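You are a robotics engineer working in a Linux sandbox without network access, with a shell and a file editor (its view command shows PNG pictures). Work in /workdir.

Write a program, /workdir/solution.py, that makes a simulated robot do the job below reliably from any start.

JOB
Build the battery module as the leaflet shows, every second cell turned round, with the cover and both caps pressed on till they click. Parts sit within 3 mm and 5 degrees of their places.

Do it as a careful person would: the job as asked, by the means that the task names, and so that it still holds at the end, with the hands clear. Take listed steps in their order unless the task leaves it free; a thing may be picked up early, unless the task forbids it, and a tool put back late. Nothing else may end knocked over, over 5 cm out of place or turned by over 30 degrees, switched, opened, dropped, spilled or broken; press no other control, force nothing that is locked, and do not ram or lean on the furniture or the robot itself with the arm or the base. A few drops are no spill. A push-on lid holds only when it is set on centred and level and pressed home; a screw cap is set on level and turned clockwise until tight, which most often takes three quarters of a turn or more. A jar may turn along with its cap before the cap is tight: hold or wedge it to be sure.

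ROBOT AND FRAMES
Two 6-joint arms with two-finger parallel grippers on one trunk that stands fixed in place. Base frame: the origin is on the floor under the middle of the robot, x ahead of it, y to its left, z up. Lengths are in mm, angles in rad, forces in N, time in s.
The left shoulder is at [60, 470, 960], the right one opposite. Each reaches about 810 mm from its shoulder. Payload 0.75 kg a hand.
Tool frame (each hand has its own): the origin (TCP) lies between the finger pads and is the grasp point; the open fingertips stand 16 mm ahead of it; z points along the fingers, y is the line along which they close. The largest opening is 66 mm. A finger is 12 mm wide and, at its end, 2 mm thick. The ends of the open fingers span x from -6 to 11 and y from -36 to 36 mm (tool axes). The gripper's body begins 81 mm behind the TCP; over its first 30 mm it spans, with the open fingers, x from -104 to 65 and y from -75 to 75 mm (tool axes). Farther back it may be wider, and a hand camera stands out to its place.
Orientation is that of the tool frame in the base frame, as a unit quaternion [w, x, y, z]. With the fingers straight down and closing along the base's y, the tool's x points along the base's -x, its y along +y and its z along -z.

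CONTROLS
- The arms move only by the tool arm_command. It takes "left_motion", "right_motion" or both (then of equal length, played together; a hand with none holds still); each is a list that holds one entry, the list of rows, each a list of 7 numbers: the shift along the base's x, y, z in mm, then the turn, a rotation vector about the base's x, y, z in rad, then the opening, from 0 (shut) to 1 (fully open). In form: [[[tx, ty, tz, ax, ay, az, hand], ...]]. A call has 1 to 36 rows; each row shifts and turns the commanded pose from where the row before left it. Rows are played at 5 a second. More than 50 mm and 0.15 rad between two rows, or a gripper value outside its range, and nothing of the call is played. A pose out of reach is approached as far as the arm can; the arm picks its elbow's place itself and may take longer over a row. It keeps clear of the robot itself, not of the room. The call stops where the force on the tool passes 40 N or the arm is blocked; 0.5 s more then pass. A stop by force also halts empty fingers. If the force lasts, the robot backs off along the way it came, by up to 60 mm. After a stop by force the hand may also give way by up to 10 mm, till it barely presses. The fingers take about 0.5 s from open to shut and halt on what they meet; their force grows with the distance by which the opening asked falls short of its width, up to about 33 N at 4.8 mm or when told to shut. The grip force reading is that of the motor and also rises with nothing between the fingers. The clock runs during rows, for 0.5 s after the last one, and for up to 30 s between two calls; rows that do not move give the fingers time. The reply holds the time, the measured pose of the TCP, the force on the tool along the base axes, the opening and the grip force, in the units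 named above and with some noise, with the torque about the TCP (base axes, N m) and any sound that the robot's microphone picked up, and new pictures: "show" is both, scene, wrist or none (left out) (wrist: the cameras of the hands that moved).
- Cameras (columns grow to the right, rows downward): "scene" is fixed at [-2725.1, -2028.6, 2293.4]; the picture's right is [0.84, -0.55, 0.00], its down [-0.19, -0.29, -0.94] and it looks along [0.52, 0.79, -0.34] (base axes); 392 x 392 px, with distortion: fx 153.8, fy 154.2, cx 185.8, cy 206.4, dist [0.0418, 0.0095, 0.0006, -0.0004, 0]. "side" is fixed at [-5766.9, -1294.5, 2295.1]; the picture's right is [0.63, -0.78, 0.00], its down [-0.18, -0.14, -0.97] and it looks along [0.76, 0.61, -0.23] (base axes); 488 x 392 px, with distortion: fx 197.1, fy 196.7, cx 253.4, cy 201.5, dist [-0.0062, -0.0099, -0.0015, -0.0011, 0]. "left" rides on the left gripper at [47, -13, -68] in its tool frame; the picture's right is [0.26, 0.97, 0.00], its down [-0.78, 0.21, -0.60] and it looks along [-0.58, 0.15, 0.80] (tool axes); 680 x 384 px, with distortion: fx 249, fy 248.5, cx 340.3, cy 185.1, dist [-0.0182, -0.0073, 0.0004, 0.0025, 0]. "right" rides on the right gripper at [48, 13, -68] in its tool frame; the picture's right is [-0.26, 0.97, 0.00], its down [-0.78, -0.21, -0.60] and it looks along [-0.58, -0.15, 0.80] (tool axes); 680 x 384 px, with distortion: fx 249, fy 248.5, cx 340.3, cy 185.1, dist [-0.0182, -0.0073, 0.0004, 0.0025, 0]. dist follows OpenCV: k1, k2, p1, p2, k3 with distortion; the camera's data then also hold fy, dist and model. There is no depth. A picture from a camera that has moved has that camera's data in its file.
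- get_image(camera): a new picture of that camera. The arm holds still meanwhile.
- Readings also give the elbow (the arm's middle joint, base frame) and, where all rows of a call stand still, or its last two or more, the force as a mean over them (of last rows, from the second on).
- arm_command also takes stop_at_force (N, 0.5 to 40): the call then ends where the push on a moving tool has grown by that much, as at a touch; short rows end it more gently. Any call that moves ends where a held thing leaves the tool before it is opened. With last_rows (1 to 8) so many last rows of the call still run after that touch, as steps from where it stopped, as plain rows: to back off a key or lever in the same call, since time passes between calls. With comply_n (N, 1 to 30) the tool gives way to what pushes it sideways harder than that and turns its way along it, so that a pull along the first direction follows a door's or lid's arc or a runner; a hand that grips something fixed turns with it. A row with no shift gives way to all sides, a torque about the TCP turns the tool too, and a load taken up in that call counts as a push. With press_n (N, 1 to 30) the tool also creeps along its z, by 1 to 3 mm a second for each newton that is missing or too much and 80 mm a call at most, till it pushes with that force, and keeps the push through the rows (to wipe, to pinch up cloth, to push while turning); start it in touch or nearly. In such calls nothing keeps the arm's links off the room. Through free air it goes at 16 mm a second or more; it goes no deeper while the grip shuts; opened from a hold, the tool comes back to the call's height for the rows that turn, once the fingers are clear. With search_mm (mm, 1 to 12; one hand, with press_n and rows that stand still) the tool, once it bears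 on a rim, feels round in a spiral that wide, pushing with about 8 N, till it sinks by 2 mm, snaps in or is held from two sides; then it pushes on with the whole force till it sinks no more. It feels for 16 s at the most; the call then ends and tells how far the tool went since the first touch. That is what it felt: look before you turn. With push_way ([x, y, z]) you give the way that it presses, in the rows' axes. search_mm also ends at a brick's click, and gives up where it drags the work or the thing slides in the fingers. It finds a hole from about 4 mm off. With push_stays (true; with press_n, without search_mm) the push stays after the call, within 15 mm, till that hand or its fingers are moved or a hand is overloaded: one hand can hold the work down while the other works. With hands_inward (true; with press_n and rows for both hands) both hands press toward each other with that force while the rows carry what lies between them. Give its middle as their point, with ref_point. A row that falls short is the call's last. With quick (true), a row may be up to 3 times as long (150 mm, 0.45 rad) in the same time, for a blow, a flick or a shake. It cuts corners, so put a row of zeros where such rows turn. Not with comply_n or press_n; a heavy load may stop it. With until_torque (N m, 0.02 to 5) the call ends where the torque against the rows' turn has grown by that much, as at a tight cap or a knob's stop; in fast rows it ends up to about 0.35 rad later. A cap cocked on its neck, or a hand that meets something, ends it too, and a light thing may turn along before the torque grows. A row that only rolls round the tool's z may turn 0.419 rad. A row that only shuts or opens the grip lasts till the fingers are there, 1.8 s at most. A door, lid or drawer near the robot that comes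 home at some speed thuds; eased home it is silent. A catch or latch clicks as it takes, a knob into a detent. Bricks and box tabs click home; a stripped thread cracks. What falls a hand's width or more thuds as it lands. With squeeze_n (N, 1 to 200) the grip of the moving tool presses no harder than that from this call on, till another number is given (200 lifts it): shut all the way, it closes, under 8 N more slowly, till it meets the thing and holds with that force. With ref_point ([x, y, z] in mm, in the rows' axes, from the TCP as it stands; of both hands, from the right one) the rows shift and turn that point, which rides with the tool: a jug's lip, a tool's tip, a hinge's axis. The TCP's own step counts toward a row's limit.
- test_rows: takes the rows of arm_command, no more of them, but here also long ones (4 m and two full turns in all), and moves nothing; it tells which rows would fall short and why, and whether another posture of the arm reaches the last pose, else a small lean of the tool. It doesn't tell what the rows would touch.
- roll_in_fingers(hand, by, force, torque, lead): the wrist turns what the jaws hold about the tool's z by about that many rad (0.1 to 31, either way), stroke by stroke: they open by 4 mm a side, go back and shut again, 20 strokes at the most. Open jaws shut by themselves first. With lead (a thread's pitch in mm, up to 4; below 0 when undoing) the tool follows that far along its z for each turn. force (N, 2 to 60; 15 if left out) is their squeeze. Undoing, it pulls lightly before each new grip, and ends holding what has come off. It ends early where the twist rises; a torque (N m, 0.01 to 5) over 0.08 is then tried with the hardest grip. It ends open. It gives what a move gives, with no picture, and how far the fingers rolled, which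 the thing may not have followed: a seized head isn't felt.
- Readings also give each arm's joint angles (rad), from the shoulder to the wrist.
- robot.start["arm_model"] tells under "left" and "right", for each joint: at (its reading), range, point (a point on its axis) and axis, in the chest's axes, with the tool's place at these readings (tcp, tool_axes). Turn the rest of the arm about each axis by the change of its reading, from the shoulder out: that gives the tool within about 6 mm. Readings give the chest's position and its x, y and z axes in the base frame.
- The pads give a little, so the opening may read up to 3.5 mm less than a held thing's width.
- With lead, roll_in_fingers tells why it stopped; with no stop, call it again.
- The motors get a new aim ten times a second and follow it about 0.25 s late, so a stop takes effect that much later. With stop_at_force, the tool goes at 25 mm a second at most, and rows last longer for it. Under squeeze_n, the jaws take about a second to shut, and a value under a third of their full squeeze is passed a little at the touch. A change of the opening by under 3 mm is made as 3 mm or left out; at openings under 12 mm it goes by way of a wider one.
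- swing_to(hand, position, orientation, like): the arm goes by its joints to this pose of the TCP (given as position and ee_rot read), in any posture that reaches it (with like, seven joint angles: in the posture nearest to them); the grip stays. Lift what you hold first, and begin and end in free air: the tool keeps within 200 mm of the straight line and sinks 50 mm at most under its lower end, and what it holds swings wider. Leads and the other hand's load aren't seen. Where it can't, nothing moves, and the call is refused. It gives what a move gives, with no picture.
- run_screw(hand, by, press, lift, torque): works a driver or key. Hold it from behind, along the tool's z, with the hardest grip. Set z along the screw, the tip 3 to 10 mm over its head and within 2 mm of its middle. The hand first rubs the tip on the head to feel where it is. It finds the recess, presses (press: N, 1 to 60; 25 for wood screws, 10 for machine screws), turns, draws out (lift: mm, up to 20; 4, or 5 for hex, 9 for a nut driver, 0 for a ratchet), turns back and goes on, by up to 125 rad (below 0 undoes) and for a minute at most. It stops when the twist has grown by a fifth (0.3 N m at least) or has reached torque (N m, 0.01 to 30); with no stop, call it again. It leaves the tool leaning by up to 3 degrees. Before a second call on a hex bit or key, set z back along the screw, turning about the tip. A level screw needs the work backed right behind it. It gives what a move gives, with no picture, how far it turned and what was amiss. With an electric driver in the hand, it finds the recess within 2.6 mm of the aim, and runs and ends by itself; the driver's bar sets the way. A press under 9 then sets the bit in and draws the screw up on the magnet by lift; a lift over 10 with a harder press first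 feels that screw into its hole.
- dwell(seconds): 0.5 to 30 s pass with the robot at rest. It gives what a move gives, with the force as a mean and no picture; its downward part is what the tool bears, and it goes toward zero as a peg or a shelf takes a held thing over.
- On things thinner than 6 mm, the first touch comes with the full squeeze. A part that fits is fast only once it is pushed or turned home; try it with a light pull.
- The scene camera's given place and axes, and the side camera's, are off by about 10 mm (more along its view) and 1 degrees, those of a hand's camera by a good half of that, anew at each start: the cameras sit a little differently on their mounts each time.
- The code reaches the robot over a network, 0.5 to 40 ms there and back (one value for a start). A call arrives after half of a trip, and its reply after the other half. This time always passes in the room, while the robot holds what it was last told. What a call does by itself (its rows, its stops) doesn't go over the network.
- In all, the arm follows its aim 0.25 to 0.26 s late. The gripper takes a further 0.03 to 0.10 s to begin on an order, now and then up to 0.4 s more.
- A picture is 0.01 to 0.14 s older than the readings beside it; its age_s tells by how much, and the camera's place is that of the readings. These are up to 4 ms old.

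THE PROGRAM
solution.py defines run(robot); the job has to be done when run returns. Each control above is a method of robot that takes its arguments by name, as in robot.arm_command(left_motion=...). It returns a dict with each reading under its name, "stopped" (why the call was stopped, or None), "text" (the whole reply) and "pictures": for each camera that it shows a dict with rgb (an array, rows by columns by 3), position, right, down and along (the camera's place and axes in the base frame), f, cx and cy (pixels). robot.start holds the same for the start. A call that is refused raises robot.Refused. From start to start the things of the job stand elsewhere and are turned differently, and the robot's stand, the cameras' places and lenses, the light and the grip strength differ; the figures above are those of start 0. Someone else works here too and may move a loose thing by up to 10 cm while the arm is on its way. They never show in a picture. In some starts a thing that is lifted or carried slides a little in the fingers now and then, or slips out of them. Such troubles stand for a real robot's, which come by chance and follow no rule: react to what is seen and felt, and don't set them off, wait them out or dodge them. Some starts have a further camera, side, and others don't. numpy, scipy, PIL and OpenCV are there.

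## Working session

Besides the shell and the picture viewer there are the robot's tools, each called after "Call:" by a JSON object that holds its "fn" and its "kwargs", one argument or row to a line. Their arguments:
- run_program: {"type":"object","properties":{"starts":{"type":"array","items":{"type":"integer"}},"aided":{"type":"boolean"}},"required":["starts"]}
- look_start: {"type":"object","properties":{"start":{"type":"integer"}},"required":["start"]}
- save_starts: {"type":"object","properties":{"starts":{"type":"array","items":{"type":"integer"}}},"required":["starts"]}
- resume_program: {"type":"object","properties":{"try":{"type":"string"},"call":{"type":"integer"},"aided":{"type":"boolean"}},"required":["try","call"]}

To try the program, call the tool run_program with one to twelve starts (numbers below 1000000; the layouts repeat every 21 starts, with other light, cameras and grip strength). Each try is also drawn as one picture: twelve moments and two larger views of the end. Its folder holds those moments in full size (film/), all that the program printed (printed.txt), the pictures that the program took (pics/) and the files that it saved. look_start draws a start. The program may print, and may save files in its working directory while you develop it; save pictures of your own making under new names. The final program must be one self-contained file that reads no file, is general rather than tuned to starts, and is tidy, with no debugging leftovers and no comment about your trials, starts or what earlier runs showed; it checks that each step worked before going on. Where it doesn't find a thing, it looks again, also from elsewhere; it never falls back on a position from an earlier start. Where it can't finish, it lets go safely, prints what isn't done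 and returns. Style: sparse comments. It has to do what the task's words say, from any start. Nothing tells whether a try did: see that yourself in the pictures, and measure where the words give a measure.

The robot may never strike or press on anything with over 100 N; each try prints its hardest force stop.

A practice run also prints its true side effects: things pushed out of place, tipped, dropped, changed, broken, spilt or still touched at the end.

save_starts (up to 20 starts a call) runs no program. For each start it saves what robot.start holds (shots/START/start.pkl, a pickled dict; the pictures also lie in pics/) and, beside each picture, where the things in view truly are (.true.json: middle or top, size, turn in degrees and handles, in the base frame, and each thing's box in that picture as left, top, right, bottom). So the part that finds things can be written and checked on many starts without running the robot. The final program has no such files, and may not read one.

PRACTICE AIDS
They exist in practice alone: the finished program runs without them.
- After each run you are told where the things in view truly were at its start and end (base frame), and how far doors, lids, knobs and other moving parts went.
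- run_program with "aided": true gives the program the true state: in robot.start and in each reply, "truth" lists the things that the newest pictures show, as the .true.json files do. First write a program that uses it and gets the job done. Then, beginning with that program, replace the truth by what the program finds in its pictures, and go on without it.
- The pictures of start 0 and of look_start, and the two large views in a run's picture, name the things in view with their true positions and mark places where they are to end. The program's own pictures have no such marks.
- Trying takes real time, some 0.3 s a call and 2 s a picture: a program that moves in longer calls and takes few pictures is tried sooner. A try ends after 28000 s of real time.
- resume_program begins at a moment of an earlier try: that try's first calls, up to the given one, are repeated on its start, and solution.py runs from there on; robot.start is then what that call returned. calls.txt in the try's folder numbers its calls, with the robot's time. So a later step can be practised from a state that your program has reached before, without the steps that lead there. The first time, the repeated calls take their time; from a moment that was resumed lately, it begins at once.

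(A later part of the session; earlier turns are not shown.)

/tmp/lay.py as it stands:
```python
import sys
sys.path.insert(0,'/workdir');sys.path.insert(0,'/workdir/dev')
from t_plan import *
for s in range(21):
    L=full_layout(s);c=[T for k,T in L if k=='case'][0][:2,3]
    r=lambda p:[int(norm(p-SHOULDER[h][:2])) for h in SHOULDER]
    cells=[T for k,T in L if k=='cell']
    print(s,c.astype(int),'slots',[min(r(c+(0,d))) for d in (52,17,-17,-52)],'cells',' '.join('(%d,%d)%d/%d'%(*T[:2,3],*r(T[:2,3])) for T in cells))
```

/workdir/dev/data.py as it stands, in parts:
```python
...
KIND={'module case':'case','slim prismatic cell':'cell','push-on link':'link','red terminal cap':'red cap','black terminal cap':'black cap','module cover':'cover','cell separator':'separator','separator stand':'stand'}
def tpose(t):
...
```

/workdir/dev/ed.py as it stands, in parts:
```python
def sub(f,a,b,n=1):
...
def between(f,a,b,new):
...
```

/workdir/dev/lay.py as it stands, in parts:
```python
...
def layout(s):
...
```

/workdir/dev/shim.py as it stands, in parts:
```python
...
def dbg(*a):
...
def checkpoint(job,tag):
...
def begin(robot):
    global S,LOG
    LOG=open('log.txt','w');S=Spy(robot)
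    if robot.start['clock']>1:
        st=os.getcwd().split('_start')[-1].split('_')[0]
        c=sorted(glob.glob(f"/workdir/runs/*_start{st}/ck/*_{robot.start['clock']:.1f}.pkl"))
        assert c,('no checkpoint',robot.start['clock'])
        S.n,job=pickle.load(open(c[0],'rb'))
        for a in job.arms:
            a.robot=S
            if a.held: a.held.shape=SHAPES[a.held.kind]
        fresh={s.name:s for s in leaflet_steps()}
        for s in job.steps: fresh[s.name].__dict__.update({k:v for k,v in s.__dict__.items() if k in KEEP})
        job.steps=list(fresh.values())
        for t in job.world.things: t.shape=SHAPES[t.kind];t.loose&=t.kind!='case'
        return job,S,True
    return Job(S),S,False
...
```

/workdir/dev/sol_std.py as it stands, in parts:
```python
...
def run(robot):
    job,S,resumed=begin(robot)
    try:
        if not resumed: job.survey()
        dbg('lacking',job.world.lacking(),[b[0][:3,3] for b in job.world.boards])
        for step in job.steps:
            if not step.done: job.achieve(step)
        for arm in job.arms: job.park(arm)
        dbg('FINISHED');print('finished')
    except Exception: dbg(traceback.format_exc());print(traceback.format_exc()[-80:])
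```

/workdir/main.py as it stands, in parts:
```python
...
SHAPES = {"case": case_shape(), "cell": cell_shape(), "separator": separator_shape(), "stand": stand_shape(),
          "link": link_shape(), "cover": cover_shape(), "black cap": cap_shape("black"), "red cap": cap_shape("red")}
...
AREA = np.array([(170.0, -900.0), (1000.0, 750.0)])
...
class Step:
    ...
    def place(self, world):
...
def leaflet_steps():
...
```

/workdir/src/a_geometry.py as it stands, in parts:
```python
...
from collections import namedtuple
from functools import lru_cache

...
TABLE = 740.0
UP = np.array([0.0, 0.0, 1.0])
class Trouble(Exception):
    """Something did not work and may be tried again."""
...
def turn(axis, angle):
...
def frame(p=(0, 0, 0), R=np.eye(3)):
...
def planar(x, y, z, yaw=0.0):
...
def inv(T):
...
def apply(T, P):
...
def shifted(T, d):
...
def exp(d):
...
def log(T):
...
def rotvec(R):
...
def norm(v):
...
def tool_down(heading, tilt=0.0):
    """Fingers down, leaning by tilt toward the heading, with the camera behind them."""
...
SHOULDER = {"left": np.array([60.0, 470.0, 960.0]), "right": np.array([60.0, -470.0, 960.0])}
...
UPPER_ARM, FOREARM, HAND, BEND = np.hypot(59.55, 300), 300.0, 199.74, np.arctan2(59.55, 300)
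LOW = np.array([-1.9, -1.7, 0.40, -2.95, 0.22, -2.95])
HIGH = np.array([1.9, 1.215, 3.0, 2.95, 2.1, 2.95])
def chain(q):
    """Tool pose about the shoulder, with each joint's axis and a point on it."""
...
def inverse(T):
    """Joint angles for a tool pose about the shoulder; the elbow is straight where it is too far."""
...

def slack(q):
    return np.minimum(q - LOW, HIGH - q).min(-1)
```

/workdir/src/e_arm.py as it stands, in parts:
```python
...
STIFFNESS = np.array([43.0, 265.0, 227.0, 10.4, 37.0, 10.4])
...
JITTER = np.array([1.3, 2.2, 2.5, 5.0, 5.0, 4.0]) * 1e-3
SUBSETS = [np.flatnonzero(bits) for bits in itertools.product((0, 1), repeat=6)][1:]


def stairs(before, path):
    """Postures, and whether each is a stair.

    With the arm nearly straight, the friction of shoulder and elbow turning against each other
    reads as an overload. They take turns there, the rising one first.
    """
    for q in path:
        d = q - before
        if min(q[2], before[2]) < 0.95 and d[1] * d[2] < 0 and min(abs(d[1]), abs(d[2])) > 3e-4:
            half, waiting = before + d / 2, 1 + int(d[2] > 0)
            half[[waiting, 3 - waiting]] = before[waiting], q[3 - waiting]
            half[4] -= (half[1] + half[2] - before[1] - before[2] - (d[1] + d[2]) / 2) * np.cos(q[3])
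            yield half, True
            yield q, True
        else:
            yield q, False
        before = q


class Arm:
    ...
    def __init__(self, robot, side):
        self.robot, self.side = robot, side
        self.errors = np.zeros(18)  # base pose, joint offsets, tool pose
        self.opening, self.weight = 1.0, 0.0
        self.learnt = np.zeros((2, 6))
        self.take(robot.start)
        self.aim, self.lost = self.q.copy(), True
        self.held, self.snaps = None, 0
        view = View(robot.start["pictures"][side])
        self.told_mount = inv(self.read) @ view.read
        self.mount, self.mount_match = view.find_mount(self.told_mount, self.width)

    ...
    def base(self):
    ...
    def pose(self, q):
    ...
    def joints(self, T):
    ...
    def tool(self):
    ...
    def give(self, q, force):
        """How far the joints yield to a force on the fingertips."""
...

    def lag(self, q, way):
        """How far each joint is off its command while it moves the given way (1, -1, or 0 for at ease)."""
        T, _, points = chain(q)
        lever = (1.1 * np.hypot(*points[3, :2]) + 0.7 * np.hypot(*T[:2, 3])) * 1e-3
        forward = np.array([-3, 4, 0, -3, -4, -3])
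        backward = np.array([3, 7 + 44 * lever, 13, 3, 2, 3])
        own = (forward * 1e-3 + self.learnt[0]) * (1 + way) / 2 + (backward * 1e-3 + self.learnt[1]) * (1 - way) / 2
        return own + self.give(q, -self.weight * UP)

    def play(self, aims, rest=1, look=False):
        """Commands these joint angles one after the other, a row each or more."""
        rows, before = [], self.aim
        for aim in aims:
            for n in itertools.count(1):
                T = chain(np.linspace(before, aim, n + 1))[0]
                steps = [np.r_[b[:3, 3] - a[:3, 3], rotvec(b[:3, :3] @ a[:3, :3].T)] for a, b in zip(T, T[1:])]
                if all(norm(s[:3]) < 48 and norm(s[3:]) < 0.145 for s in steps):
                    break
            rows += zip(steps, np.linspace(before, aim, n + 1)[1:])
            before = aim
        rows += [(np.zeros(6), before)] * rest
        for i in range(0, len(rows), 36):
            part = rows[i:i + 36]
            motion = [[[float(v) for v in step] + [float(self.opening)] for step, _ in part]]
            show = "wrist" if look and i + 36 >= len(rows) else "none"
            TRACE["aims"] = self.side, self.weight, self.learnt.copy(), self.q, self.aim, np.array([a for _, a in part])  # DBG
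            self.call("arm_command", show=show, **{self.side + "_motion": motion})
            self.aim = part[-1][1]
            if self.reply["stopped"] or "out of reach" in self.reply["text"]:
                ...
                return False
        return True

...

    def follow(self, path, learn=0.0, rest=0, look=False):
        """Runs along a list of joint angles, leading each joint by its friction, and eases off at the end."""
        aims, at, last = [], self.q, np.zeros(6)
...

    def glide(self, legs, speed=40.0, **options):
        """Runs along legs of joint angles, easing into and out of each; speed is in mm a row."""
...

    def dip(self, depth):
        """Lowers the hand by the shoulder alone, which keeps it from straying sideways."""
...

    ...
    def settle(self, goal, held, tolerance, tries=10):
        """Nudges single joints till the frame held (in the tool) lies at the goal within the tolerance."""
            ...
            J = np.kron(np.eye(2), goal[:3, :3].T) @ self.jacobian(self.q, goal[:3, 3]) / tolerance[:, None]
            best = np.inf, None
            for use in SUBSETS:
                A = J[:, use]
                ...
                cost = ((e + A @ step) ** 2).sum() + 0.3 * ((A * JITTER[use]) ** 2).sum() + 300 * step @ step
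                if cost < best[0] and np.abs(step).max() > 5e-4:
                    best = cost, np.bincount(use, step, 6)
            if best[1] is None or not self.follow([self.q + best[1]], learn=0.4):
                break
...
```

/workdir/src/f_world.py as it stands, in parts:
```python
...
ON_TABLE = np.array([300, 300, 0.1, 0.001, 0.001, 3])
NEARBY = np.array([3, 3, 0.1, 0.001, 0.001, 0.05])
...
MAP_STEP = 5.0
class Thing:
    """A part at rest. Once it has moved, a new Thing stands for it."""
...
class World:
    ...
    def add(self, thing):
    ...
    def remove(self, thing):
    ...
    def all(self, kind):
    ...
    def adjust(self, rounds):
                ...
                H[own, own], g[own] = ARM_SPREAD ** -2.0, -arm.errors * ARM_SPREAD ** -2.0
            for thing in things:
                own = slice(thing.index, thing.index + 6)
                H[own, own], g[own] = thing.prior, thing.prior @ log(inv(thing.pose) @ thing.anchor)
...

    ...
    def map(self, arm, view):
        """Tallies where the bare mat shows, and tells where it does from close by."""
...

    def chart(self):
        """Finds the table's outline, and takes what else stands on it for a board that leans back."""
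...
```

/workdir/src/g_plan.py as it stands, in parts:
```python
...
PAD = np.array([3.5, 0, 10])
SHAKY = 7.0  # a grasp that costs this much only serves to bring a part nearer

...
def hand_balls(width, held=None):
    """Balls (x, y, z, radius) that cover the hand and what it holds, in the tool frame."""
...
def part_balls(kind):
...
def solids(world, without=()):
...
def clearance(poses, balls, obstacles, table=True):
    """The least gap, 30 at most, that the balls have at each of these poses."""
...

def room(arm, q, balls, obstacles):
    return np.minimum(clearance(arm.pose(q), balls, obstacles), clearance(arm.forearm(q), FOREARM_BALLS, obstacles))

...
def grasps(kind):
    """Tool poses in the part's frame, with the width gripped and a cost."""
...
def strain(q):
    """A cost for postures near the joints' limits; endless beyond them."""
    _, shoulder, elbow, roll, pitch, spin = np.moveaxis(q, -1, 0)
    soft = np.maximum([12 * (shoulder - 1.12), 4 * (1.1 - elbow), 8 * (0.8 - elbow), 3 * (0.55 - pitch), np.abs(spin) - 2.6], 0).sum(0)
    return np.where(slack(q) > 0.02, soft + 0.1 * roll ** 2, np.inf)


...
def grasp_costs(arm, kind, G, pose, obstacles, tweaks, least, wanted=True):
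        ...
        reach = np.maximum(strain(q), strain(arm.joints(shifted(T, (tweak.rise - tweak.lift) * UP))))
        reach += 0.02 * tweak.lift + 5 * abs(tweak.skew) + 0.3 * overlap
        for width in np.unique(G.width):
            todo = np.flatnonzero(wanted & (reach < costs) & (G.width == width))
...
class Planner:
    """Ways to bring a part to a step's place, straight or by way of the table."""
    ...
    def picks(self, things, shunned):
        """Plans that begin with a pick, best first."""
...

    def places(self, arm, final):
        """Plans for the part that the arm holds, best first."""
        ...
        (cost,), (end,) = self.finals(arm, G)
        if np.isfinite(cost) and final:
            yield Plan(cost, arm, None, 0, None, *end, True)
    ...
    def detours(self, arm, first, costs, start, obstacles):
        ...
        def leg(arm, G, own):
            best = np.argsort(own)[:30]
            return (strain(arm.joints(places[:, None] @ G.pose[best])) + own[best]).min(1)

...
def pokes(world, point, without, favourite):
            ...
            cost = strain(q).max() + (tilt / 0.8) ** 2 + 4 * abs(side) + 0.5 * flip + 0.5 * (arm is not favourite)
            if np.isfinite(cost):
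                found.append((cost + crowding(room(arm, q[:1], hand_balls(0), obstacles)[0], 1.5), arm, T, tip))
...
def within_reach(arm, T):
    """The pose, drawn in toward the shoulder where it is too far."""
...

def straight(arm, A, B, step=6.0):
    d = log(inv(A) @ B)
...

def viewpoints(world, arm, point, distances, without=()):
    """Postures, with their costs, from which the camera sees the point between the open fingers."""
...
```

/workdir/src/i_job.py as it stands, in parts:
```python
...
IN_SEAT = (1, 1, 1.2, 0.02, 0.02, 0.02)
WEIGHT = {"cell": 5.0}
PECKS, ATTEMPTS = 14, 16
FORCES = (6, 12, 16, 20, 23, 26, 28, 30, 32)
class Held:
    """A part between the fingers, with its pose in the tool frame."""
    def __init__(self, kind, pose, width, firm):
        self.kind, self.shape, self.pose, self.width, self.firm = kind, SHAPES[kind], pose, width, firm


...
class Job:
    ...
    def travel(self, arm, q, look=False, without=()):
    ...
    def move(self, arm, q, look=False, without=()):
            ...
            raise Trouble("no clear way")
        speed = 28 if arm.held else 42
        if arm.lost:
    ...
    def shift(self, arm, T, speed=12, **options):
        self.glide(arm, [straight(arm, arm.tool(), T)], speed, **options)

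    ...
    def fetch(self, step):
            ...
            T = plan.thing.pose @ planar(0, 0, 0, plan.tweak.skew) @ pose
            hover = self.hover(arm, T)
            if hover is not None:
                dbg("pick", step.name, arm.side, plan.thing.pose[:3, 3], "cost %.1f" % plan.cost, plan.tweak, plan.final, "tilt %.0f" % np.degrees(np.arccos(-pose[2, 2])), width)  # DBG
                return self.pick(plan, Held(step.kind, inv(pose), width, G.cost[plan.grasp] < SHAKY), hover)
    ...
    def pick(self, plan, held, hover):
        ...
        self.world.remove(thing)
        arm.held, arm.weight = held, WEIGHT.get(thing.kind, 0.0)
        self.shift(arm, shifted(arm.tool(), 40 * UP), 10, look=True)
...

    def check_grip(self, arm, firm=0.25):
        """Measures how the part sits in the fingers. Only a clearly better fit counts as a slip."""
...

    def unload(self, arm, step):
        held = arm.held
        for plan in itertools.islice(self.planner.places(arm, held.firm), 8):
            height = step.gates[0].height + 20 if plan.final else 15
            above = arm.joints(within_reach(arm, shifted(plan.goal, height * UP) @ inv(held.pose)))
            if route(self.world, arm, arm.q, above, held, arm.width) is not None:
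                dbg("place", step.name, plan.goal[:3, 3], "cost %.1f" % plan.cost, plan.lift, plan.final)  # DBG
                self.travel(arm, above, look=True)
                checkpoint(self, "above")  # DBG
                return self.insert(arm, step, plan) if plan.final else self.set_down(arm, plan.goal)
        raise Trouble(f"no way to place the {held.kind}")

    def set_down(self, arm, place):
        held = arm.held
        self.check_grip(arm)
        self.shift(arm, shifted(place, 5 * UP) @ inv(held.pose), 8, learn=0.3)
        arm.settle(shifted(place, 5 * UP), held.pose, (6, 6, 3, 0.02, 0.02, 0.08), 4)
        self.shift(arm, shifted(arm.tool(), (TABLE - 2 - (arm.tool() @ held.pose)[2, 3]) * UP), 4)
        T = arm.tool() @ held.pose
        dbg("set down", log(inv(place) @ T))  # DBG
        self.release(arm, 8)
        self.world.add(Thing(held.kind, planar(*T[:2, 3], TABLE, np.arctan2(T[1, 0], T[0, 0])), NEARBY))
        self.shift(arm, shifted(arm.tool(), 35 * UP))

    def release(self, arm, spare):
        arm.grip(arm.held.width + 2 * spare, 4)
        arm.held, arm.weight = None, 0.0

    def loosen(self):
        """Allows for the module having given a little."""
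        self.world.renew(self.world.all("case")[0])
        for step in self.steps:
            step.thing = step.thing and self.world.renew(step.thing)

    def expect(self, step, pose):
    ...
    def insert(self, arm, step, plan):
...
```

```bash
cd /workdir && python3 - <<'E'
import sys
sys.path.insert(0,'dev')
from ed import *
sub('a_geometry.py','''def slack(q):''','''def with_shoulder(q, shoulder):
    """The posture that keeps the hand's height and bearing with the shoulder at another angle."""
    height = UPPER_ARM * (np.cos(q[1] + BEND) - np.cos(shoulder + BEND)) + FOREARM * np.cos(q[1] + q[2])
    elbow = max(np.arccos(height / FOREARM) - shoulder, LOW[2])
    wrist, R = chain([q[0], shoulder, elbow, 0, 0, 0])[2][3], chain(q)[0][:3, :3]
    return inverse(frame(wrist + HAND * R[:, 2], R))


def shoulder_torque(q, weight):
    """The torques, in N m, at which the shoulder sinks and at which it rises, with a weight in the hand."""
    _, shoulder, elbow, roll, pitch, _ = np.moveaxis(q, -1, 0)
    fore = shoulder + elbow
    to_elbow = UPPER_ARM * np.sin(shoulder + BEND)
    to_wrist = to_elbow + FOREARM * np.sin(fore)
    to_tool = to_wrist + HAND * (np.sin(fore) * np.cos(pitch) + np.cos(fore) * np.sin(pitch) * np.cos(roll))
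    own, load = (8.5 * to_elbow + 9.0 * to_wrist + 5.0 * to_tool) * 1e-3, weight * to_tool * 1e-3
    return 0.48 * own + 0.85 * load - 2.9, 1.15 * own + 1.4 * load + 2.9


def slack(q):''')

sub('e_arm.py','''SUBSETS =''','''STRENGTH = 17.3  # the torque, in N m, up to which the shoulder can be relied on to rise
SUBSETS =''')
sub('e_arm.py','def stairs(before, path):','def stairs(before, path, elbow):')
sub('e_arm.py','min(q[2], before[2]) < 0.95 and','min(q[2], before[2]) < elbow and')
sub('e_arm.py','''    With the arm nearly straight, the friction of shoulder and elbow turning against each other
    reads as an overload. They take turns there, the rising one first.''','''    With the arm nearly straight, the friction of shoulder and elbow turning against each other
    reads as a collision. They take turns below the given elbow angle, the rising one first.''')
sub('e_arm.py','self.opening, self.weight = 1.0, 0.0','self.opening, self.strength = 1.0, STRENGTH')
between('e_arm.py','    def lag(self, q, way):','    def play(','''    def weight(self):
        return self.held.weight if self.held else 0.0

    def overload(self, q, weight):
        """How much more torque it takes to raise the shoulder with this weight in the hand than there is."""
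        return np.maximum(shoulder_torque(q, weight)[1] - self.strength, 0) * (weight > 0)

    def lag(self, q, way):
        """How far each joint is off its command while it moves the given way (1, -1, or 0 for at ease)."""
        edges = np.array([(-3, 0, 0, -3, -4, -3), (3, 0, 13, 3, 2, 3)]) * 1e-3 + self.give(q, -self.weight() * UP)
        edges[:, 1] = np.array(shoulder_torque(q, self.weight())) / STIFFNESS[1]
        forward, backward = edges + self.learnt
        return forward * (1 + way) / 2 + backward * (1 - way) / 2

''')
sub('e_arm.py','self.side, self.weight, self.learnt','self.side, self.weight(), self.learnt')
between('e_arm.py','    def follow(','    def dip(','''    def follow(self, path, learn=0.0, rest=0, look=False, dragging=False):
        """Runs along a list of joint angles, leading each joint by its friction, and eases off at the end."""
        if self.lost:
            with suppress(Trouble):
                self.swing(self.q)
        aims, at, last = [], self.q, np.zeros(6)
        for q, stair in stairs(self.q, np.minimum(path, HIGH), 0 if dragging else 0.95):
            way = np.sign(q - at) * (np.abs(q - at) > 3e-4)
            at, last = np.where(way, q, at), np.where(way, way, last)
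            lead = np.where((way == 0) & stair & [0, 1, 1, 0, 0, 0], -0.3 * last, last)
            aims += [at - self.lag(q, lead)] * (3 if stair else 1)
        aims += aims[-1:] * 2 + [at - self.lag(at, 0)]
        start = self.q
        done = self.play(aims, rest, look)
        needed = shoulder_torque(self.q, self.weight())[1]
        if self.weight() and not dragging and self.q[1] > at[1] + 0.02 and 0 < self.strength - needed < 2:
            self.strength = max(needed - 0.6, STRENGTH - 2.5)
            dbg("weak", self.strength)  # DBG
        elif done and learn and not self.lost:
            miss = np.clip(self.q - at, -0.012, 0.012)
            change = np.where(np.abs(self.q - start) < 5e-4, miss - 1e-3 * last, learn * miss)
            for j in np.flatnonzero(last):
                self.learnt[int(last[j] < 0), j] += change[j]
            self.learnt = np.clip(self.learnt, -0.015, 0.015)
        return done

    def glide(self, legs, speed=40.0, **options):
        """Runs along legs of joint angles, easing into and out of each; speed is in mm a row."""
        path = []
        for leg in legs:
            change = np.diff(leg, axis=0)
            spare = np.maximum(self.strength + 1.2 - shoulder_torque(leg[1:], self.weight())[1], 0.8)
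            steps = np.max([norm(np.diff(self.pose(leg)[:, :3, 3], axis=0)), 330 * np.abs(change).max(1),
                            -100 * speed * change[:, 1] / spare], 0)
            s = np.r_[0, np.cumsum(steps)]
            if s[-1] > 0.5:
                u = np.linspace(0, 1, int(1.4 * s[-1] / speed) + 3)[1:]
                u = s[-1] * (0.4 * u + 0.3 - 0.3 * np.cos(np.pi * u))
                path += list(np.transpose([np.interp(u, s, q) for q in leg.T]))
        return self.follow(path or [self.q], **options)

''')
sub('e_arm.py','''            best = np.inf, None
''','''            best, weak = (np.inf, None), self.overload(self.q, self.weight()) > 0
''')
sub('e_arm.py','''                if cost < best[0] and np.abs(step).max() > 5e-4:
                    best = cost, np.bincount(use, step, 6)
''','''                step = np.bincount(use, step, 6)
                if cost < best[0] and np.abs(step).max() > 5e-4 and not (weak and step[1] < 0):
                    best = cost, step
''')
sub('a_geometry.py','from functools import lru_cache','from contextlib import suppress\nfrom functools import lru_cache')

# planning
sub('g_plan.py','SHAKY = 7.0','WEIGHT = {"cell": 5.3}\nSHAKY = 7.0')
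sub('g_plan.py','''def room(arm, q, balls, obstacles):
    return np.minimum(clearance(arm.pose(q), balls, obstacles),''','''def room(arm, q, balls, obstacles, table=True):
    return np.minimum(clearance(arm.pose(q), balls, obstacles, table),''')
sub('g_plan.py','''    soft = np.maximum([12 * (shoulder - 1.12), 4 * (1.1 - elbow), 8 * (0.8 - elbow), 3 * (0.55 - pitch), np.abs(spin) - 2.6], 0).sum(0)
''','''    soft = np.maximum([12 * (shoulder - 1.12), 4 * (1.1 - elbow), 8 * (0.8 - elbow), 3 * (0.55 - pitch),
                       4 * (pitch - 1.85), np.abs(spin) - 2.6], 0).sum(0)
''')
sub('g_plan.py','''+ 0.3 * overlap
''','''+ 0.3 * overlap + 0.6 * arm.overload(q, WEIGHT.get(kind, 0))
''')
sub('g_plan.py','''            return (strain(arm.joints(places[:, None] @ G.pose[best])) + own[best]).min(1)''','''            q = arm.joints(places[:, None] @ G.pose[best])
            return (strain(q) + 0.6 * arm.overload(q, WEIGHT.get(self.kind, 0)) + own[best]).min(1)''')
between('g_plan.py','def straight(','def viewpoints(','''def postures(arm, poses):
    """The nearest that the arm gets to these poses."""
    q = arm.joints(within_reach(arm, poses))
    q[:, 4] = np.minimum(q[:, 4], HIGH[4])
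    return q


def straight(arm, A, B, weight=0.0, step=6.0):
    """Postures along a line. Where the shoulder is too weak to rise, the elbow makes up the height."""
    d, offsets = log(inv(A) @ B), arm.errors[6:12]
    count = int(max(norm(d[:3]) / step, norm(d[3:]) / 0.04)) + 1
    path = postures(arm, np.array([A @ exp(d * s) for s in np.linspace(0, 1, count + 1)]))
    for before, q in zip(path, path[1:]):
        if q[1] < before[1] and arm.overload(before, weight):
            q[:] = with_shoulder(q + offsets, before[1] + offsets[1]) - offsets
    return path


def crossings(arm, a, b):
    """Ways from one posture to another: level ones first, round either way, then straight in the joints."""
    A, B, shoulder = arm.pose(a), arm.pose(b), arm.base()[:3, 3]
    s = np.linspace(0, 1, 41)
    ends = np.array([apply(T, (0, 0, -HAND)) - shoulder for T in (A, B)])
    r, azimuth, z = (np.interp(s, (0, 1), v) for v in (norm(ends[:, :2]), np.arctan2(ends[:, 1], ends[:, 0]), ends[:, 2]))
    D = B[:3, :3] @ A[:3, :3].T
    yaw = np.arctan2(D[1, 0] - D[0, 1], D[0, 0] + D[1, 1])
    for swing, inward in itertools.product((yaw, yaw - np.copysign(2 * np.pi, yaw)), (0, 70)):
        wrist = shoulder + np.c_[(r - inward * np.sin(np.pi * s))[:, None] * np.c_[np.cos(azimuth), np.sin(azimuth)], z]
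        lean = rotvec(turn(2, -swing) @ D)
        R = turn(2, swing * s) @ Rotation.from_rotvec(lean * s[:, None]).as_matrix() @ A[:3, :3]
        yield postures(arm, frame(wrist + HAND * R[:, :, 2], R))
    yield np.linspace(a, b, 41)


def route(world, arm, start, goal, held, width, without=()):
    """Legs of joint angles that lead clear of everything: up, across and down. None if there are none."""
    A, B, weight = arm.pose(start), arm.pose(goal), held.weight if held else 0.0
    balls, obstacles = hand_balls(width, held), solids(world, without)
    ends = room(arm, np.array([start, goal]), balls, obstacles)
    drop = max(T[2, 3] - (apply(T, balls[:, :3])[:, 2] - balls[:, 3]).min() for T in (A, B))
    fallback = None

    def sound(path):
        change = np.diff(path, axis=0)
        return (slack(path).min() > min(slack(start), slack(goal), 0) - 0.03 and np.abs(change).max() < 0.45
                and np.minimum(change[:, 1], 0) @ (arm.overload(path[1:], weight) > 0) > -0.004)

    low, high = [0, 50, 90], [135, 160, 190, 230, 280]
    for height in TABLE + drop + np.array(low + high if norm((A - B)[:2, 3]) < 120 else high + low[::-1]):
        up = straight(arm, A, shifted(A, max(height - A[2, 3], 0) * UP), weight, 12)
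        down = straight(arm, shifted(B, max(height - B[2, 3], 0) * UP), B, 0, 12)
        if any(not sound(leg) or room(arm, leg, balls, obstacles).min() < min(end, 6) - 2
               for leg, end in zip((up, down), ends)):
            continue
        for across in filter(sound, crossings(arm, up[-1], down[0])):
            T = arm.pose(across)
            travelled = np.minimum(norm(T[:, :3, 3] - T[0, :3, 3]), norm(T[:, :3, 3] - T[-1, :3, 3]))
            if (room(arm, across, balls, obstacles) > np.minimum(8 + 0.3 * travelled, 24)).all():
                if not held or (T[:, 2, :3] @ A[2, :3]).min() > min(B[2, :3] @ A[2, :3], 0.94) - 0.01:
                    return up, across, down
                fallback = fallback or (up, across, down)
    return fallback


def retreat(world, arm, start, held, without=()):
    """Legs that draw a heavy part in along the table till the shoulder can lift it, after a step aside if need be."""
    A, balls, obstacles = arm.pose(start), hand_balls(held.width, held), solids(world, without)
    height = apply(A @ held.pose, part_balls(held.kind)[:, :3])[:, 2].min() - TABLE
    least = min(room(arm, start[None], balls, obstacles, False)[0], 8) - 2
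    asides = itertools.product((15, 125), (0.05, 0.1, 0.16, 0.23, 0.3, 0.4, 0.55) * held.firm, (1, -1))
    for lift, angle, side in [(0, 0, 0), *asides]:
        up = straight(arm, A, shifted(A, max(lift - height, 0) * UP), held.weight)
        aside = np.linspace(up[-1], up[-1] + side * angle * np.eye(6)[0], 30)
        B = arm.pose(aside[-1])
        C = shifted(B, (3 - height - (B - A)[2, 3]) * UP)
        outward = apply(C, (0, 0, -HAND))[:2] - arm.base()[:2, 3]
        pull = straight(arm, C, shifted(C, np.r_[-260 * outward / norm(outward), 0]))
        pull = pull[:max((arm.overload(pull, held.weight + 0.4) == 0).argmax() + 1, 2 if held.firm else 9)]
        legs = up, aside, straight(arm, B, C), pull
        path = np.vstack(legs)
        if (room(arm, path, balls, obstacles, False).min() > least and slack(path).min() > -0.03
                and world.on_table(arm.pose(pull)[:, :2, 3])):
            return legs


''')
sub('f_world.py','''    def chart(self):''','''    def on_table(self, points):
        return self.table[tuple(np.clip((points - AREA[0]) // MAP_STEP, 0, np.array(self.table.shape) - 1).astype(int).T)].all()

    def chart(self):''')

# job
sub('i_job.py','WEIGHT = {"cell": 5.0}\n','')
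sub('i_job.py','''SHAPES[kind], pose, width, firm
''','''SHAPES[kind], pose, width, bool(firm)
        self.weight = WEIGHT.get(kind, 0.0)
''')
between('i_job.py','        speed = 28 if arm.held else 42','    def glide(','''        self.glide(arm, legs, 28 if arm.held else 42, learn=0.3, look=look)

''')
sub('i_job.py','[straight(arm, arm.tool(), T)]','[straight(arm, arm.tool(), T, arm.weight())]')
between('i_job.py','            hover = self.hover(arm, T)\n            if hover is not None:\n                dbg("pick"','        for thing in things:\n            self.look_at','''            held, q = Held(step.kind, inv(pose), width, G.cost[plan.grasp] < SHAKY), arm.joints(T)
            if arm.overload(q, held.weight) and not retreat(self.world, arm, q, held, [plan.thing]):
                continue
            hover = self.hover(arm, T)
            if hover is not None:
                dbg("pick", step.name, arm.side, plan.thing.pose[:3, 3], "cost %.1f" % plan.cost, plan.tweak, plan.final, "tilt %.0f" % np.degrees(np.arccos(-pose[2, 2])), width, "over %.1f q2 %.2f" % (arm.overload(q, held.weight), q[2]))  # DBG
                return self.pick(plan, held, hover)
''')
between('i_job.py','        arm.held, arm.weight = held, WEIGHT','    def check_grip','''        arm.held = held
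        if arm.overload(arm.q, held.weight) or not held.firm:
            self.draw_in(arm)
        if held.firm:
            self.shift(arm, shifted(arm.tool(), 40 * UP), 10, look=True)
            self.check_grip(arm, 1)
        self.misses.pop()

    def draw_in(self, arm):
        legs = retreat(self.world, arm, arm.q, arm.held)
        if legs is None:
            raise Trouble(f"no room to draw the {arm.held.kind} in")
        dbg("draw in", [len(l) for l in legs], "aside %.2f" % (legs[1][-1] - legs[1][0])[0], arm.q[1:3], legs[3][-1, 1:3])  # DBG
        if legs[1][0, 0] != legs[1][-1, 0] or len(legs[2]) > 3:
            self.glide(arm, legs[:3], 14)
        self.glide(arm, legs[3:], 10, dragging=True)
        dbg("drawn", log(inv(arm.pose(legs[3][-1]) @ arm.held.pose) @ arm.tool() @ arm.held.pose), arm.force)  # DBG

''')
between('i_job.py','    def unload(','    def release(','''    def unload(self, arm, step):
        held = arm.held
        if not held.firm:
            return self.stand(arm, ON_TABLE / (20, 20, 1, 1, 1, 6))
        for plan in itertools.islice(self.planner.places(arm), 8):
            height = step.gates[0].height + 20 if plan.final else 15
            above = postures(arm, shifted(plan.goal, height * UP)[None] @ inv(held.pose))[0]
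            if route(self.world, arm, arm.q, above, held, arm.width) is not None:
                dbg("place", step.name, plan.goal[:3, 3], "cost %.1f" % plan.cost, plan.lift, plan.final, "over %.1f q2 %.2f" % (arm.overload(above, held.weight), above[2]))  # DBG
                self.travel(arm, above, look=True)
                checkpoint(self, "above")  # DBG
                return self.insert(arm, step, plan) if plan.final else self.set_down(arm, plan.goal)
            if arm.overload(arm.q, held.weight):
                return self.draw_in(arm)
        raise Trouble(f"no way to place the {held.kind}")

    def set_down(self, arm, place):
        held = arm.held
        self.check_grip(arm)
        self.shift(arm, shifted(place, 5 * UP) @ inv(held.pose), 8, learn=0.3)
        arm.settle(shifted(place, 5 * UP), held.pose, (6, 6, 3, 0.02, 0.02, 0.08), 4)
        self.stand(arm, NEARBY)

    def stand(self, arm, spread):
        """Lowers the part that is held just over the table onto it, and lets go."""
        held = arm.held
        self.shift(arm, shifted(arm.tool(), (TABLE - 2 - (arm.tool() @ held.pose)[2, 3]) * UP), 4)
        T = arm.tool() @ held.pose
        dbg("set down", log(T))  # DBG
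        self.release(arm, 8)
        self.world.add(Thing(held.kind, planar(*T[:2, 3], TABLE, np.arctan2(T[1, 0], T[0, 0])), spread))
        self.shift(arm, shifted(arm.tool(), 35 * UP))

''')
sub('i_job.py','arm.held, arm.weight = None, 0.0','arm.held = None',5)
sub('g_plan.py','def places(self, arm, final):','def places(self, arm):')
sub('g_plan.py','if np.isfinite(cost) and final:','if np.isfinite(cost):')
sub('dev/shim.py',"            if a.held: a.held.shape=SHAPES[a.held.kind]","            a.__dict__.pop('weight',None);a.__dict__.setdefault('strength',STRENGTH)\n            if a.held: a.held.shape=SHAPES[a.held.kind];a.held.weight=WEIGHT.get(a.held.kind,0.)")
E
grep -n "straight(" src/*.py | grep -v "def straight"; python3 dev/build.py
cat > dev/t_plan.py <<'E'
from data import *
from lay import layout
import glob,re
def full_layout(s):
    L={(t['name'],tuple(t['centre'])):t for t in layout(s) if t['name'] in KIND}
    for f in glob.glob(f'/workdir/runs/009_start{s}/log.pkl'):
        for h,r in pickle.load(open(f,'rb'))[1]:
            for t in r['truth']:
                if t['name'] in KIND: L[(t['name'],tuple(t['centre']))]=t
    return [tpose(t) for t in L.values()]
class FakeArm(Arm):
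    def __init__(s,side):
        s.side=side;s.errors=np.zeros(18);s.held=None;s.strength=STRENGTH;s.q=s.joints(frame((310,np.sign(SHOULDER[side][1])*500,1030),tool_down(0)))
def fake_world(s):
    W=World([FakeArm(h) for h in SHOULDER])
    for k,T in full_layout(s): W.add(Thing(k,T,loose=k!='case'))
    c=W.all('case')[0].pose[:3,3];g=W.grid
    W.mat=np.where((g[...,0]>c[0]-325)&(g[...,1]<560)&(g[...,1]>-700),2.,-2);W.mat[(g[...,0]>c[0]+200)&(np.abs(g[...,1]-c[1])<210)&(g[...,0]<990)]=-2;W.chart()
    return W
if __name__=='__main__':
  N=int(sys.argv[1])
  for s in map(int,sys.argv[2:]):
    W=fake_world(s);out=[];t0=time.time()
    for step in leaflet_steps()[:N]:
        o=''
        for rep in range(4):
            things=[t for t in W.all(step.kind) if t.loose]
            if not things: o='none';break
            P=Planner(W,step).picks(things,lambda a,t:0);G=grasps(step.kind);ok=False
            for n,p in enumerate(P[:12]):
                g=G.pose[p.grasp];a=p.arm;h=Held(step.kind,inv(g),G.width[p.grasp],G.cost[p.grasp]<SHAKY)
                qa=a.joints(p.thing.pose@planar(0,0,0,p.tweak.skew)@g);d='';q2=qa[2]
                if a.overload(qa,h.weight) or not h.firm:
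                    L=retreat(W,a,qa,h,[p.thing])
                    if not L: continue
                    qa=L[3][-1];d='{%d%s q%.2f}'%(6*len(L[3]),' a%.2f'%(L[1][-1]-L[1][0])[0] if np.ptp(L[1][:,0]) else '',q2)
                goal=p.goal
                if not h.firm: goal=shifted(a.pose(qa)@h.pose,-3*UP);ok=True;break
                qa=straight(a,a.pose(qa),shifted(a.pose(qa),40*UP),h.weight)[-1]
                qb=postures(a,shifted(p.goal@g,(step.gates[0].height+20 if p.final else 15)*UP)[None])[0]
                if route(W,a,qa,qb,h,h.width,[p.thing]) is not None: ok=True;break
            if not ok: o+=f'FAIL{len(P)}';W.remove(things[0]);break
            o+=f"{a.side[0]}{np.degrees(np.arccos(-g[2,2])):.0f}{'f' if g[2,0]>1e-3 else ''}{'' if h.firm else 'P'}{'*'*n}{'~%.0f'%np.degrees(p.tweak.skew) if p.tweak.skew else ''}{d}"+('' if p.final else '>')
            W.remove(p.thing)
            if p.final: o+=f'/{p.cost:.0f}'+(f'q{qb[2]:.2f}' if qb[2]<.9 else '');break
            W.add(Thing(step.kind,goal))
        step.thing=W.add(Thing(step.kind,step.place(W),loose=False));out.append(o)
    print(s,W.all('case')[0].pose[:2,3].astype(int),'  '.join(out),f'{time.time()-t0:.0f}s',flush=True)
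E
cd dev; (python3 t_plan.py 4 0 1 2 3 4 5 6 7 8 9 10 > /tmp/p1.txt 2>&1 &  python3 t_plan.py 4 11 12 13 14 15 16 17 18 19 20 > /tmp/p2.txt 2>&1; wait); cat /tmp/p1.txt /tmp/p2.txt | cut -c1-220
```

```text
src/g_plan.py:277:        up = straight(arm, A, shifted(A, max(height - A[2, 3], 0) * UP), weight, 12)
src/g_plan.py:278:        down = straight(arm, shifted(B, max(height - B[2, 3], 0) * UP), B, 0, 12)
src/g_plan.py:299:        up = straight(arm, A, shifted(A, max(lift - height, 0) * UP), held.weight)
src/g_plan.py:304:        pull = straight(arm, C, shifted(C, np.r_[-260 * outward / norm(outward), 0]))
src/g_plan.py:306:        legs = up, aside, straight(arm, B, C), pull
src/i_job.py:58:        self.glide(arm, [straight(arm, arm.tool(), T, arm.weight())], speed, **options)
src/i_job.py:165:        leg = straight(arm, arm.tool(), arm.pose(over))
0 [ 555 -100] r50f~9/5  l5f>r35f/1  l30f{72 a0.10 q1.19}>r40f/3  FAIL12 34s
1 [ 555 -100] r50{54 q1.12}/4  l5f>r35f/1  l25{48 q1.35}>r40f/3  l30f{72 q1.25}>r25f/2 31s
2 [455   0] l30f/2  r25{30 q1.00}/3q0.77  l30f/4  l40f***********~-17{102 q1.10}>r25f/2 21s
3 [ 555 -100] l10>r50f/4  l20f{30 q1.34}>r35f/1  l30f{78 q1.11}>r40f/3  FAIL12 27s
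4 [ 505 -100] r40f/3  r50f~-9{102 q1.07}/4  l0>r30f{18 q1.54}/2  l40f{72 q1.11}>r15f/1 16s
5 [ 555 -100] r55/4  l5f>r35f/1  l5>r40f{18 q1.49}/3  l30f{66 q1.06}>r25f/2 34s
6 [505 -50] l55f/4  r50f{96 q1.08}/3  l0>r40f/3  l50f{96 q1.07}>r25f/2 14s
7 [ 455 -200] r30f{78 q1.18}/2  r20{96 a0.40 q0.98}/3  l0>r0/1  l25f{66 q1.19}>r0/1 17s
8 [505 -50] l55f/4  r35f{24 q1.57}/2  l30f{60 q1.31}>r40f/3  l30f{78 q1.22}>r25f/2 19s
9 [ 555 -150] r35f/2  l0>r25f/1  l30f{66 q1.15}>r30f/2  l60f{156 q0.84}>r25f/1 20s
10 [605 -50] l0*>l70f/8q0.77  l20{48 q1.18}>r60f/4  l30f{72 q1.24}>r60f{24 q1.66}/7  l50f~17{114 q0.93}>r50/4 31s
11 [ 555 -150] r40f~9{60 q1.08}/4  l0>r25f/1  l50f{120 q0.99}>r30f/2  FAIL12 43s
12 [505 -50] l50f/4  r40f{120 q1.05}/3  r60f****~-17{156 a0.55 q1.00}/9  l30f~9{78 q0.97}>r25f/2 24s
13 [ 455 -100] r25f/2  l0>r10f/0  l0>r20f/1  l40f{78 q1.10}>r0/1 25s
14 [ 505 -250] r5f/1  r25{48 q1.36}/1  l0>r0/1  r40**{150 a0.05 q0.78}/7 20s
15 [455 -50] r45f/3  l0>r25f/1  l25f{66 q1.16}>r30f/2  l35f{78 q1.15}>r15f/1 21s
16 [555   0] l50f/4  r50/4q0.77  l50/5q0.77  FAIL12 15s
17 [505   0] l30/4q0.86  r50f/3  l0**>l50/4  l40f{102 q1.06}>r40f/3 11s
18 [555   0] l50f/4  l65f/6q0.79  l50{90 q1.05}/7q0.77  l55~-26{132 q0.83}>r50{18 q1.57}/4 14s
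19 [ 555 -100] r50f/4  r55f{114 q1.02}/4  l5>r40f{18 q1.49}/3  l30{60 q1.33}>r25f/2 22s
20 [ 555 -100] r50f{84 q1.12}/5  l5f>r35f/1  l25f{36 q1.35}>r40f/3  r45~-26{144 a-0.55 q0.99}>r25f/2 28s
```

```bash
cd /workdir && sed 's/for step in job.steps:/for step in job.steps[:4]:/' dev/sol_std.py > solution.py && cat solution.py | head -12
```

```text
import sys
sys.path.insert(0,'/workdir/dev')
from shim import *
def run(robot):
    job,S,resumed=begin(robot)
    try:
        if not resumed: job.survey()
        dbg('lacking',job.world.lacking(),[b[0][:3,3] for b in job.world.boards])
        for step in job.steps[:4]:
            if not step.done: job.achieve(step)
        for arm in job.arms: job.park(arm)
        dbg('FINISHED');print('finished')
```

Call:
{"fn": "run_program", "kwargs": {
  "starts": [22,25,30,31],
  "aided": true
}}

```text
start 22: the program ran to its end; ended at 654 s after 320 calls; force stops 12, the hardest at 40 N; side effects: pm cell1 is still touched; picture: runs/032_start22/film.png
truly, at the start (base frame, mm): slim prismatic cell middle [448.0, -62.0, 795.0], turned 31.0 degrees; slim prismatic cell middle [513.0, 94.0, 795.0], turned 57.0 degrees; slim prismatic cell middle [610.0, 181.0, 795.0], turned 83.0 degrees; slim prismatic cell middle [394.0, 146.0, 795.0], turned -175.0 degrees; cell separator middle [480.0, -228.0, 792.0], turned -93.0 degrees; push-on link middle [727.0, -321.0, 748.0], turned 35.0 degrees; cell separator middle [477.0, -288.0, 792.0], turned -93.0 degrees; push-on link middle [567.0, -427.0, 748.0], turned 78.0 degrees; cell separator middle [474.0, -348.0, 792.0], turned -93.0 degrees; push-on link middle [632.0, -469.0, 748.0], turned 59.0 degrees; module cover middle [698.0, -186.0, 765.0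], turned 82.0 degrees; black terminal cap middle [644.0, 350.0, 751.0], turned 110.0 degrees; red terminal cap middle [589.0, 379.0, 751.0], turned 125.0 degrees; separator stand middle [477.0, -288.0, 755.0], turned -93.0 degrees; module case middle [555.0, -100.0, 798.0], turned -90.0 degrees
truly, at the end (base frame, mm): slim prismatic cell middle [573.0, -61.0, 863.0], turned -93.0 degrees; slim prismatic cell middle [513.0, 94.0, 795.0], turned 57.0 degrees; slim prismatic cell middle [610.0, 181.0, 795.0], turned 83.0 degrees; slim prismatic cell middle [407.0, 148.0, 796.0], turned -160.0 degrees; cell separator middle [480.0, -228.0, 792.0], turned -93.0 degrees; push-on link middle [727.0, -321.0, 748.0], turned 35.0 degrees; cell separator middle [477.0, -288.0, 792.0], turned -93.0 degrees; push-on link middle [567.0, -427.0, 748.0], turned 78.0 degrees; push-on link middle [632.0, -469.0, 748.0], turned 59.0 degrees; module cover middle [698.0, -186.0, 765.0], turned 82.0 degrees; black terminal cap middle [644.0, 350.0, 751.0], turned 110.0 degrees; red terminal cap middle [589.0, 379.0, 751.0], turned 125.0 degrees; module case middle [555.0, -100.0, 798.0], turned -90.0 degrees; separator stand middle [477.0, -288.0, 755.0], turned -93.0 degrees; leaflet middle [927.0, -93.0, 873.0], turned -90.0 degrees
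r/main.py", line 1927, in achieve
    raise Stuck(step.name)
main.Stuck: cell 1

start 25: the program ran to its end; ended at 962 s after 451 calls; force stops 0; side effects: none; picture: runs/032_start25/film.png
truly, at the start (base frame, mm): slim prismatic cell middle [349.0, -73.0, 795.0], turned 22.0 degrees; slim prismatic cell middle [560.0, 134.0, 795.0], turned -2.0 degrees; slim prismatic cell middle [362.0, 105.0, 795.0], turned 27.0 degrees; slim prismatic cell middle [480.0, 248.0, 795.0], turned -3.0 degrees; cell separator middle [448.0, -280.0, 792.0], turned -83.0 degrees; push-on link middle [742.0, -471.0, 748.0], turned 155.0 degrees; cell separator middle [455.0, -339.0, 792.0], turned -83.0 degrees; push-on link middle [411.0, -167.0, 748.0], turned 173.0 degrees; cell separator middle [463.0, -399.0, 792.0], turned -83.0 degrees; push-on link middle [664.0, -485.0, 748.0], turned -168.0 degrees; module cover middle [645.0, -345.0, 765.0], turned 101.0 degrees; black terminal cap middle [416.0, 285.0, 751.0], turned 76.0 degrees; red terminal cap middle [470.0, 380.0, 751.0], turned 176.0 degrees; module case middle [505.0, -100.0, 798.0], turned -90.0 degrees; separator stand middle [455.0, -339.0, 755.0], turned -83.0 degrees
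truly, at the end (base frame, mm): slim prismatic cell middle [506.0, -108.0, 804.0], turned 178.0 degrees; slim prismatic cell middle [560.0, 134.0, 795.0], turned -2.0 degrees; slim prismatic cell middle [264.0, -89.0, 796.0], turned 87.0 degrees; slim prismatic cell middle [485.0, -50.0, 847.0], turned -90.0 degrees; cell separator middle [448.0, -280.0, 792.0], turned -83.0 degrees; cell separator middle [455.0, -339.0, 792.0], turned -83.0 degrees; push-on link middle [411.0, -167.0, 748.0], turned 173.0 degrees; cell separator middle [463.0, -399.0, 792.0], turned -83.0 degrees; module cover middle [645.0, -345.0, 765.0], turned 101.0 degrees; black terminal cap middle [416.0, 285.0, 751.0], turned 76.0 degrees; red terminal cap middle [470.0, 380.0, 751.0], turned 176.0 degrees; module case middle [505.0, -100.0, 798.0], turned -90.0 degrees; separator stand middle [455.0, -339.0, 755.0], turned -83.0 degrees
r/main.py", line 1927, in achieve
    raise Stuck(step.name)
main.Stuck: cell 1

start 30: the program ran to its end; ended at 1001 s after 555 calls; force stops 0; side effects: pm cell1 is still touched; picture: runs/032_start30/film.png
truly, at the start (base frame, mm): slim prismatic cell middle [387.0, -185.0, 795.0], turned -148.0 degrees; slim prismatic cell middle [660.0, 72.0, 795.0], turned -156.0 degrees; slim prismatic cell middle [412.0, 144.0, 795.0], turned -114.0 degrees; slim prismatic cell middle [541.0, 115.0, 795.0], turned -76.0 degrees; cell separator middle [509.0, -339.0, 792.0], turned -66.0 degrees; push-on link middle [686.0, -457.0, 748.0], turned -176.0 degrees; cell separator middle [534.0, -394.0, 792.0], turned -66.0 degrees; push-on link middle [749.0, -333.0, 748.0], turned -86.0 degrees; cell separator middle [558.0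, -449.0, 792.0], turned -66.0 degrees; push-on link middle [668.0, -212.0, 748.0], turned -75.0 degrees; module cover middle [601.0, -647.0, 765.0], turned 105.0 degrees; black terminal cap middle [634.0, 217.0, 751.0], turned -141.0 degrees; red terminal cap middle [476.0, 381.0, 751.0], turned -167.0 degrees; module case middle [555.0, -150.0, 798.0], turned -90.0 degrees; separator stand middle [534.0, -394.0, 755.0], turned -66.0 degrees
truly, at the end (base frame, mm): slim prismatic cell middle [545.0, -102.0, 852.0], turned -90.0 degrees; slim prismatic cell middle [660.0, 72.0, 795.0], turned -156.0 degrees; slim prismatic cell middle [412.0, 144.0, 795.0], turned -114.0 degrees; slim prismatic cell middle [541.0, 115.0, 795.0], turned -76.0 degrees; cell separator middle [509.0, -339.0, 792.0], turned -66.0 degrees; push-on link middle [686.0, -457.0, 748.0], turned -176.0 degrees; cell separator middle [534.0, -394.0, 792.0], turned -66.0 degrees; push-on link middle [749.0, -333.0, 748.0], turned -86.0 degrees; cell separator middle [558.0, -449.0, 792.0], turned -66.0 degrees; push-on link middle [668.0, -212.0, 748.0], turned -75.0 degrees; black terminal cap middle [634.0, 217.0, 751.0], turned -141.0 degrees; red terminal cap middle [476.0, 381.0, 751.0], turned -167.0 degrees; module case middle [554.0, -151.0, 799.0], turned -90.0 degrees; separator stand middle [534.0, -394.0, 755.0], turned -66.0 degrees; leaflet middle [887.0, -156.0, 873.0], turned -89.0 degrees
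r/main.py", line 1927, in achieve
    raise Stuck(step.name)
main.Stuck: cell 1

start 31: the program ran to its end; ended at 261 s after 100 calls; force stops 1, the hardest at 40 N; side effects: pm cell4 is still touched; picture: runs/032_start31/film.png
truly, at the start (base frame, mm): slim prismatic cell middle [501.0, 123.0, 795.0], turned -8.0 degrees; slim prismatic cell middle [621.0, 133.0, 795.0], turned -9.0 degrees; slim prismatic cell middle [625.0, 215.0, 795.0], turned -91.0 degrees; slim prismatic cell middle [465.0, 273.0, 795.0], turned 53.0 degrees; cell separator middle [533.0, -227.0, 792.0], turned -99.0 degrees; push-on link middle [502.0, -35.0, 748.0], turned 71.0 degrees; cell separator middle [524.0, -287.0, 792.0], turned -99.0 degrees; push-on link middle [655.0, -172.0, 748.0], turned -142.0 degrees; cell separator middle [514.0, -346.0, 792.0], turned -99.0 degrees; push-on link middle [545.0, -443.0, 748.0], turned 177.0 degrees; module cover middle [754.0, -366.0, 765.0], turned 158.0 degrees; black terminal cap middle [521.0, 395.0, 751.0], turned 176.0 degrees; red terminal cap middle [478.0, 361.0, 751.0], turned -82.0 degrees; module case middle [605.0, -50.0, 798.0], turned -90.0 degrees
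truly, at the end (base frame, mm): slim prismatic cell middle [501.0, 123.0, 795.0], turned -8.0 degrees; slim prismatic cell middle [621.0, 133.0, 795.0], turned -9.0 degrees; slim prismatic cell middle [625.0, 215.0, 795.0], turned -91.0 degrees; slim prismatic cell middle [618.0, 4.0, 905.0], turned -87.0 degrees; cell separator middle [533.0, -227.0, 792.0], turned -99.0 degrees; push-on link middle [502.0, -35.0, 748.0], turned 71.0 degrees; cell separator middle [524.0, -287.0, 792.0], turned -99.0 degrees; push-on link middle [655.0, -172.0, 748.0], turned -142.0 degrees; cell separator middle [514.0, -346.0, 792.0], turned -99.0 degrees; push-on link middle [545.0, -443.0, 748.0], turned 177.0 degrees; module cover middle [754.0, -366.0, 765.0], turned 158.0 degrees; module case middle [605.0, -50.0, 798.0], turned -90.0 degrees; leaflet middle [869.0, -37.0, 873.0], turned -88.0 degrees; separator stand middle [524.0, -287.0, 755.0], turned -99.0 degrees
r/main.py", line 1927, in achieve
    raise Stuck(step.name)
main.Stuck: cell 1
```

```bash
cd /workdir && python3 dev/rep.py 032
```

```text
## 032_start22 FAILED main.Stuck: cell 1 | 320 == cell 1 t=654 cpu=42 gates 29
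    the cell does not go inx1@158; F40x12@160,163,165,167; slip?x7@186,266,275,275; no room to draw the cell inx1@320
## 032_start25 FAILED main.Stuck: cell 1 | 443 == above t=948 cpu=46 gates 36
    left toolx4@140,150,427,429; slip?x4@161,365,409,418; setdownx4@163,338,353,449; the cell does not go inx1@329
## 032_start30 FAILED main.Stuck: cell 1 | 555 == cell 1 t=1001 cpu=29 gates 57
    the cell does not go inx3@182,321,470; slip?x2@555,555; the cell does not show in the fingersx1@555; no room to draw the cell inx8@555,555,555,555
## 032_start31 FAILED main.Stuck: cell 1 | 100 == cell 1 t=261 cpu=40 gates 6
    setdownx1@33; F40x1@100; no room to draw the cell inx12@100,100,100,100
```

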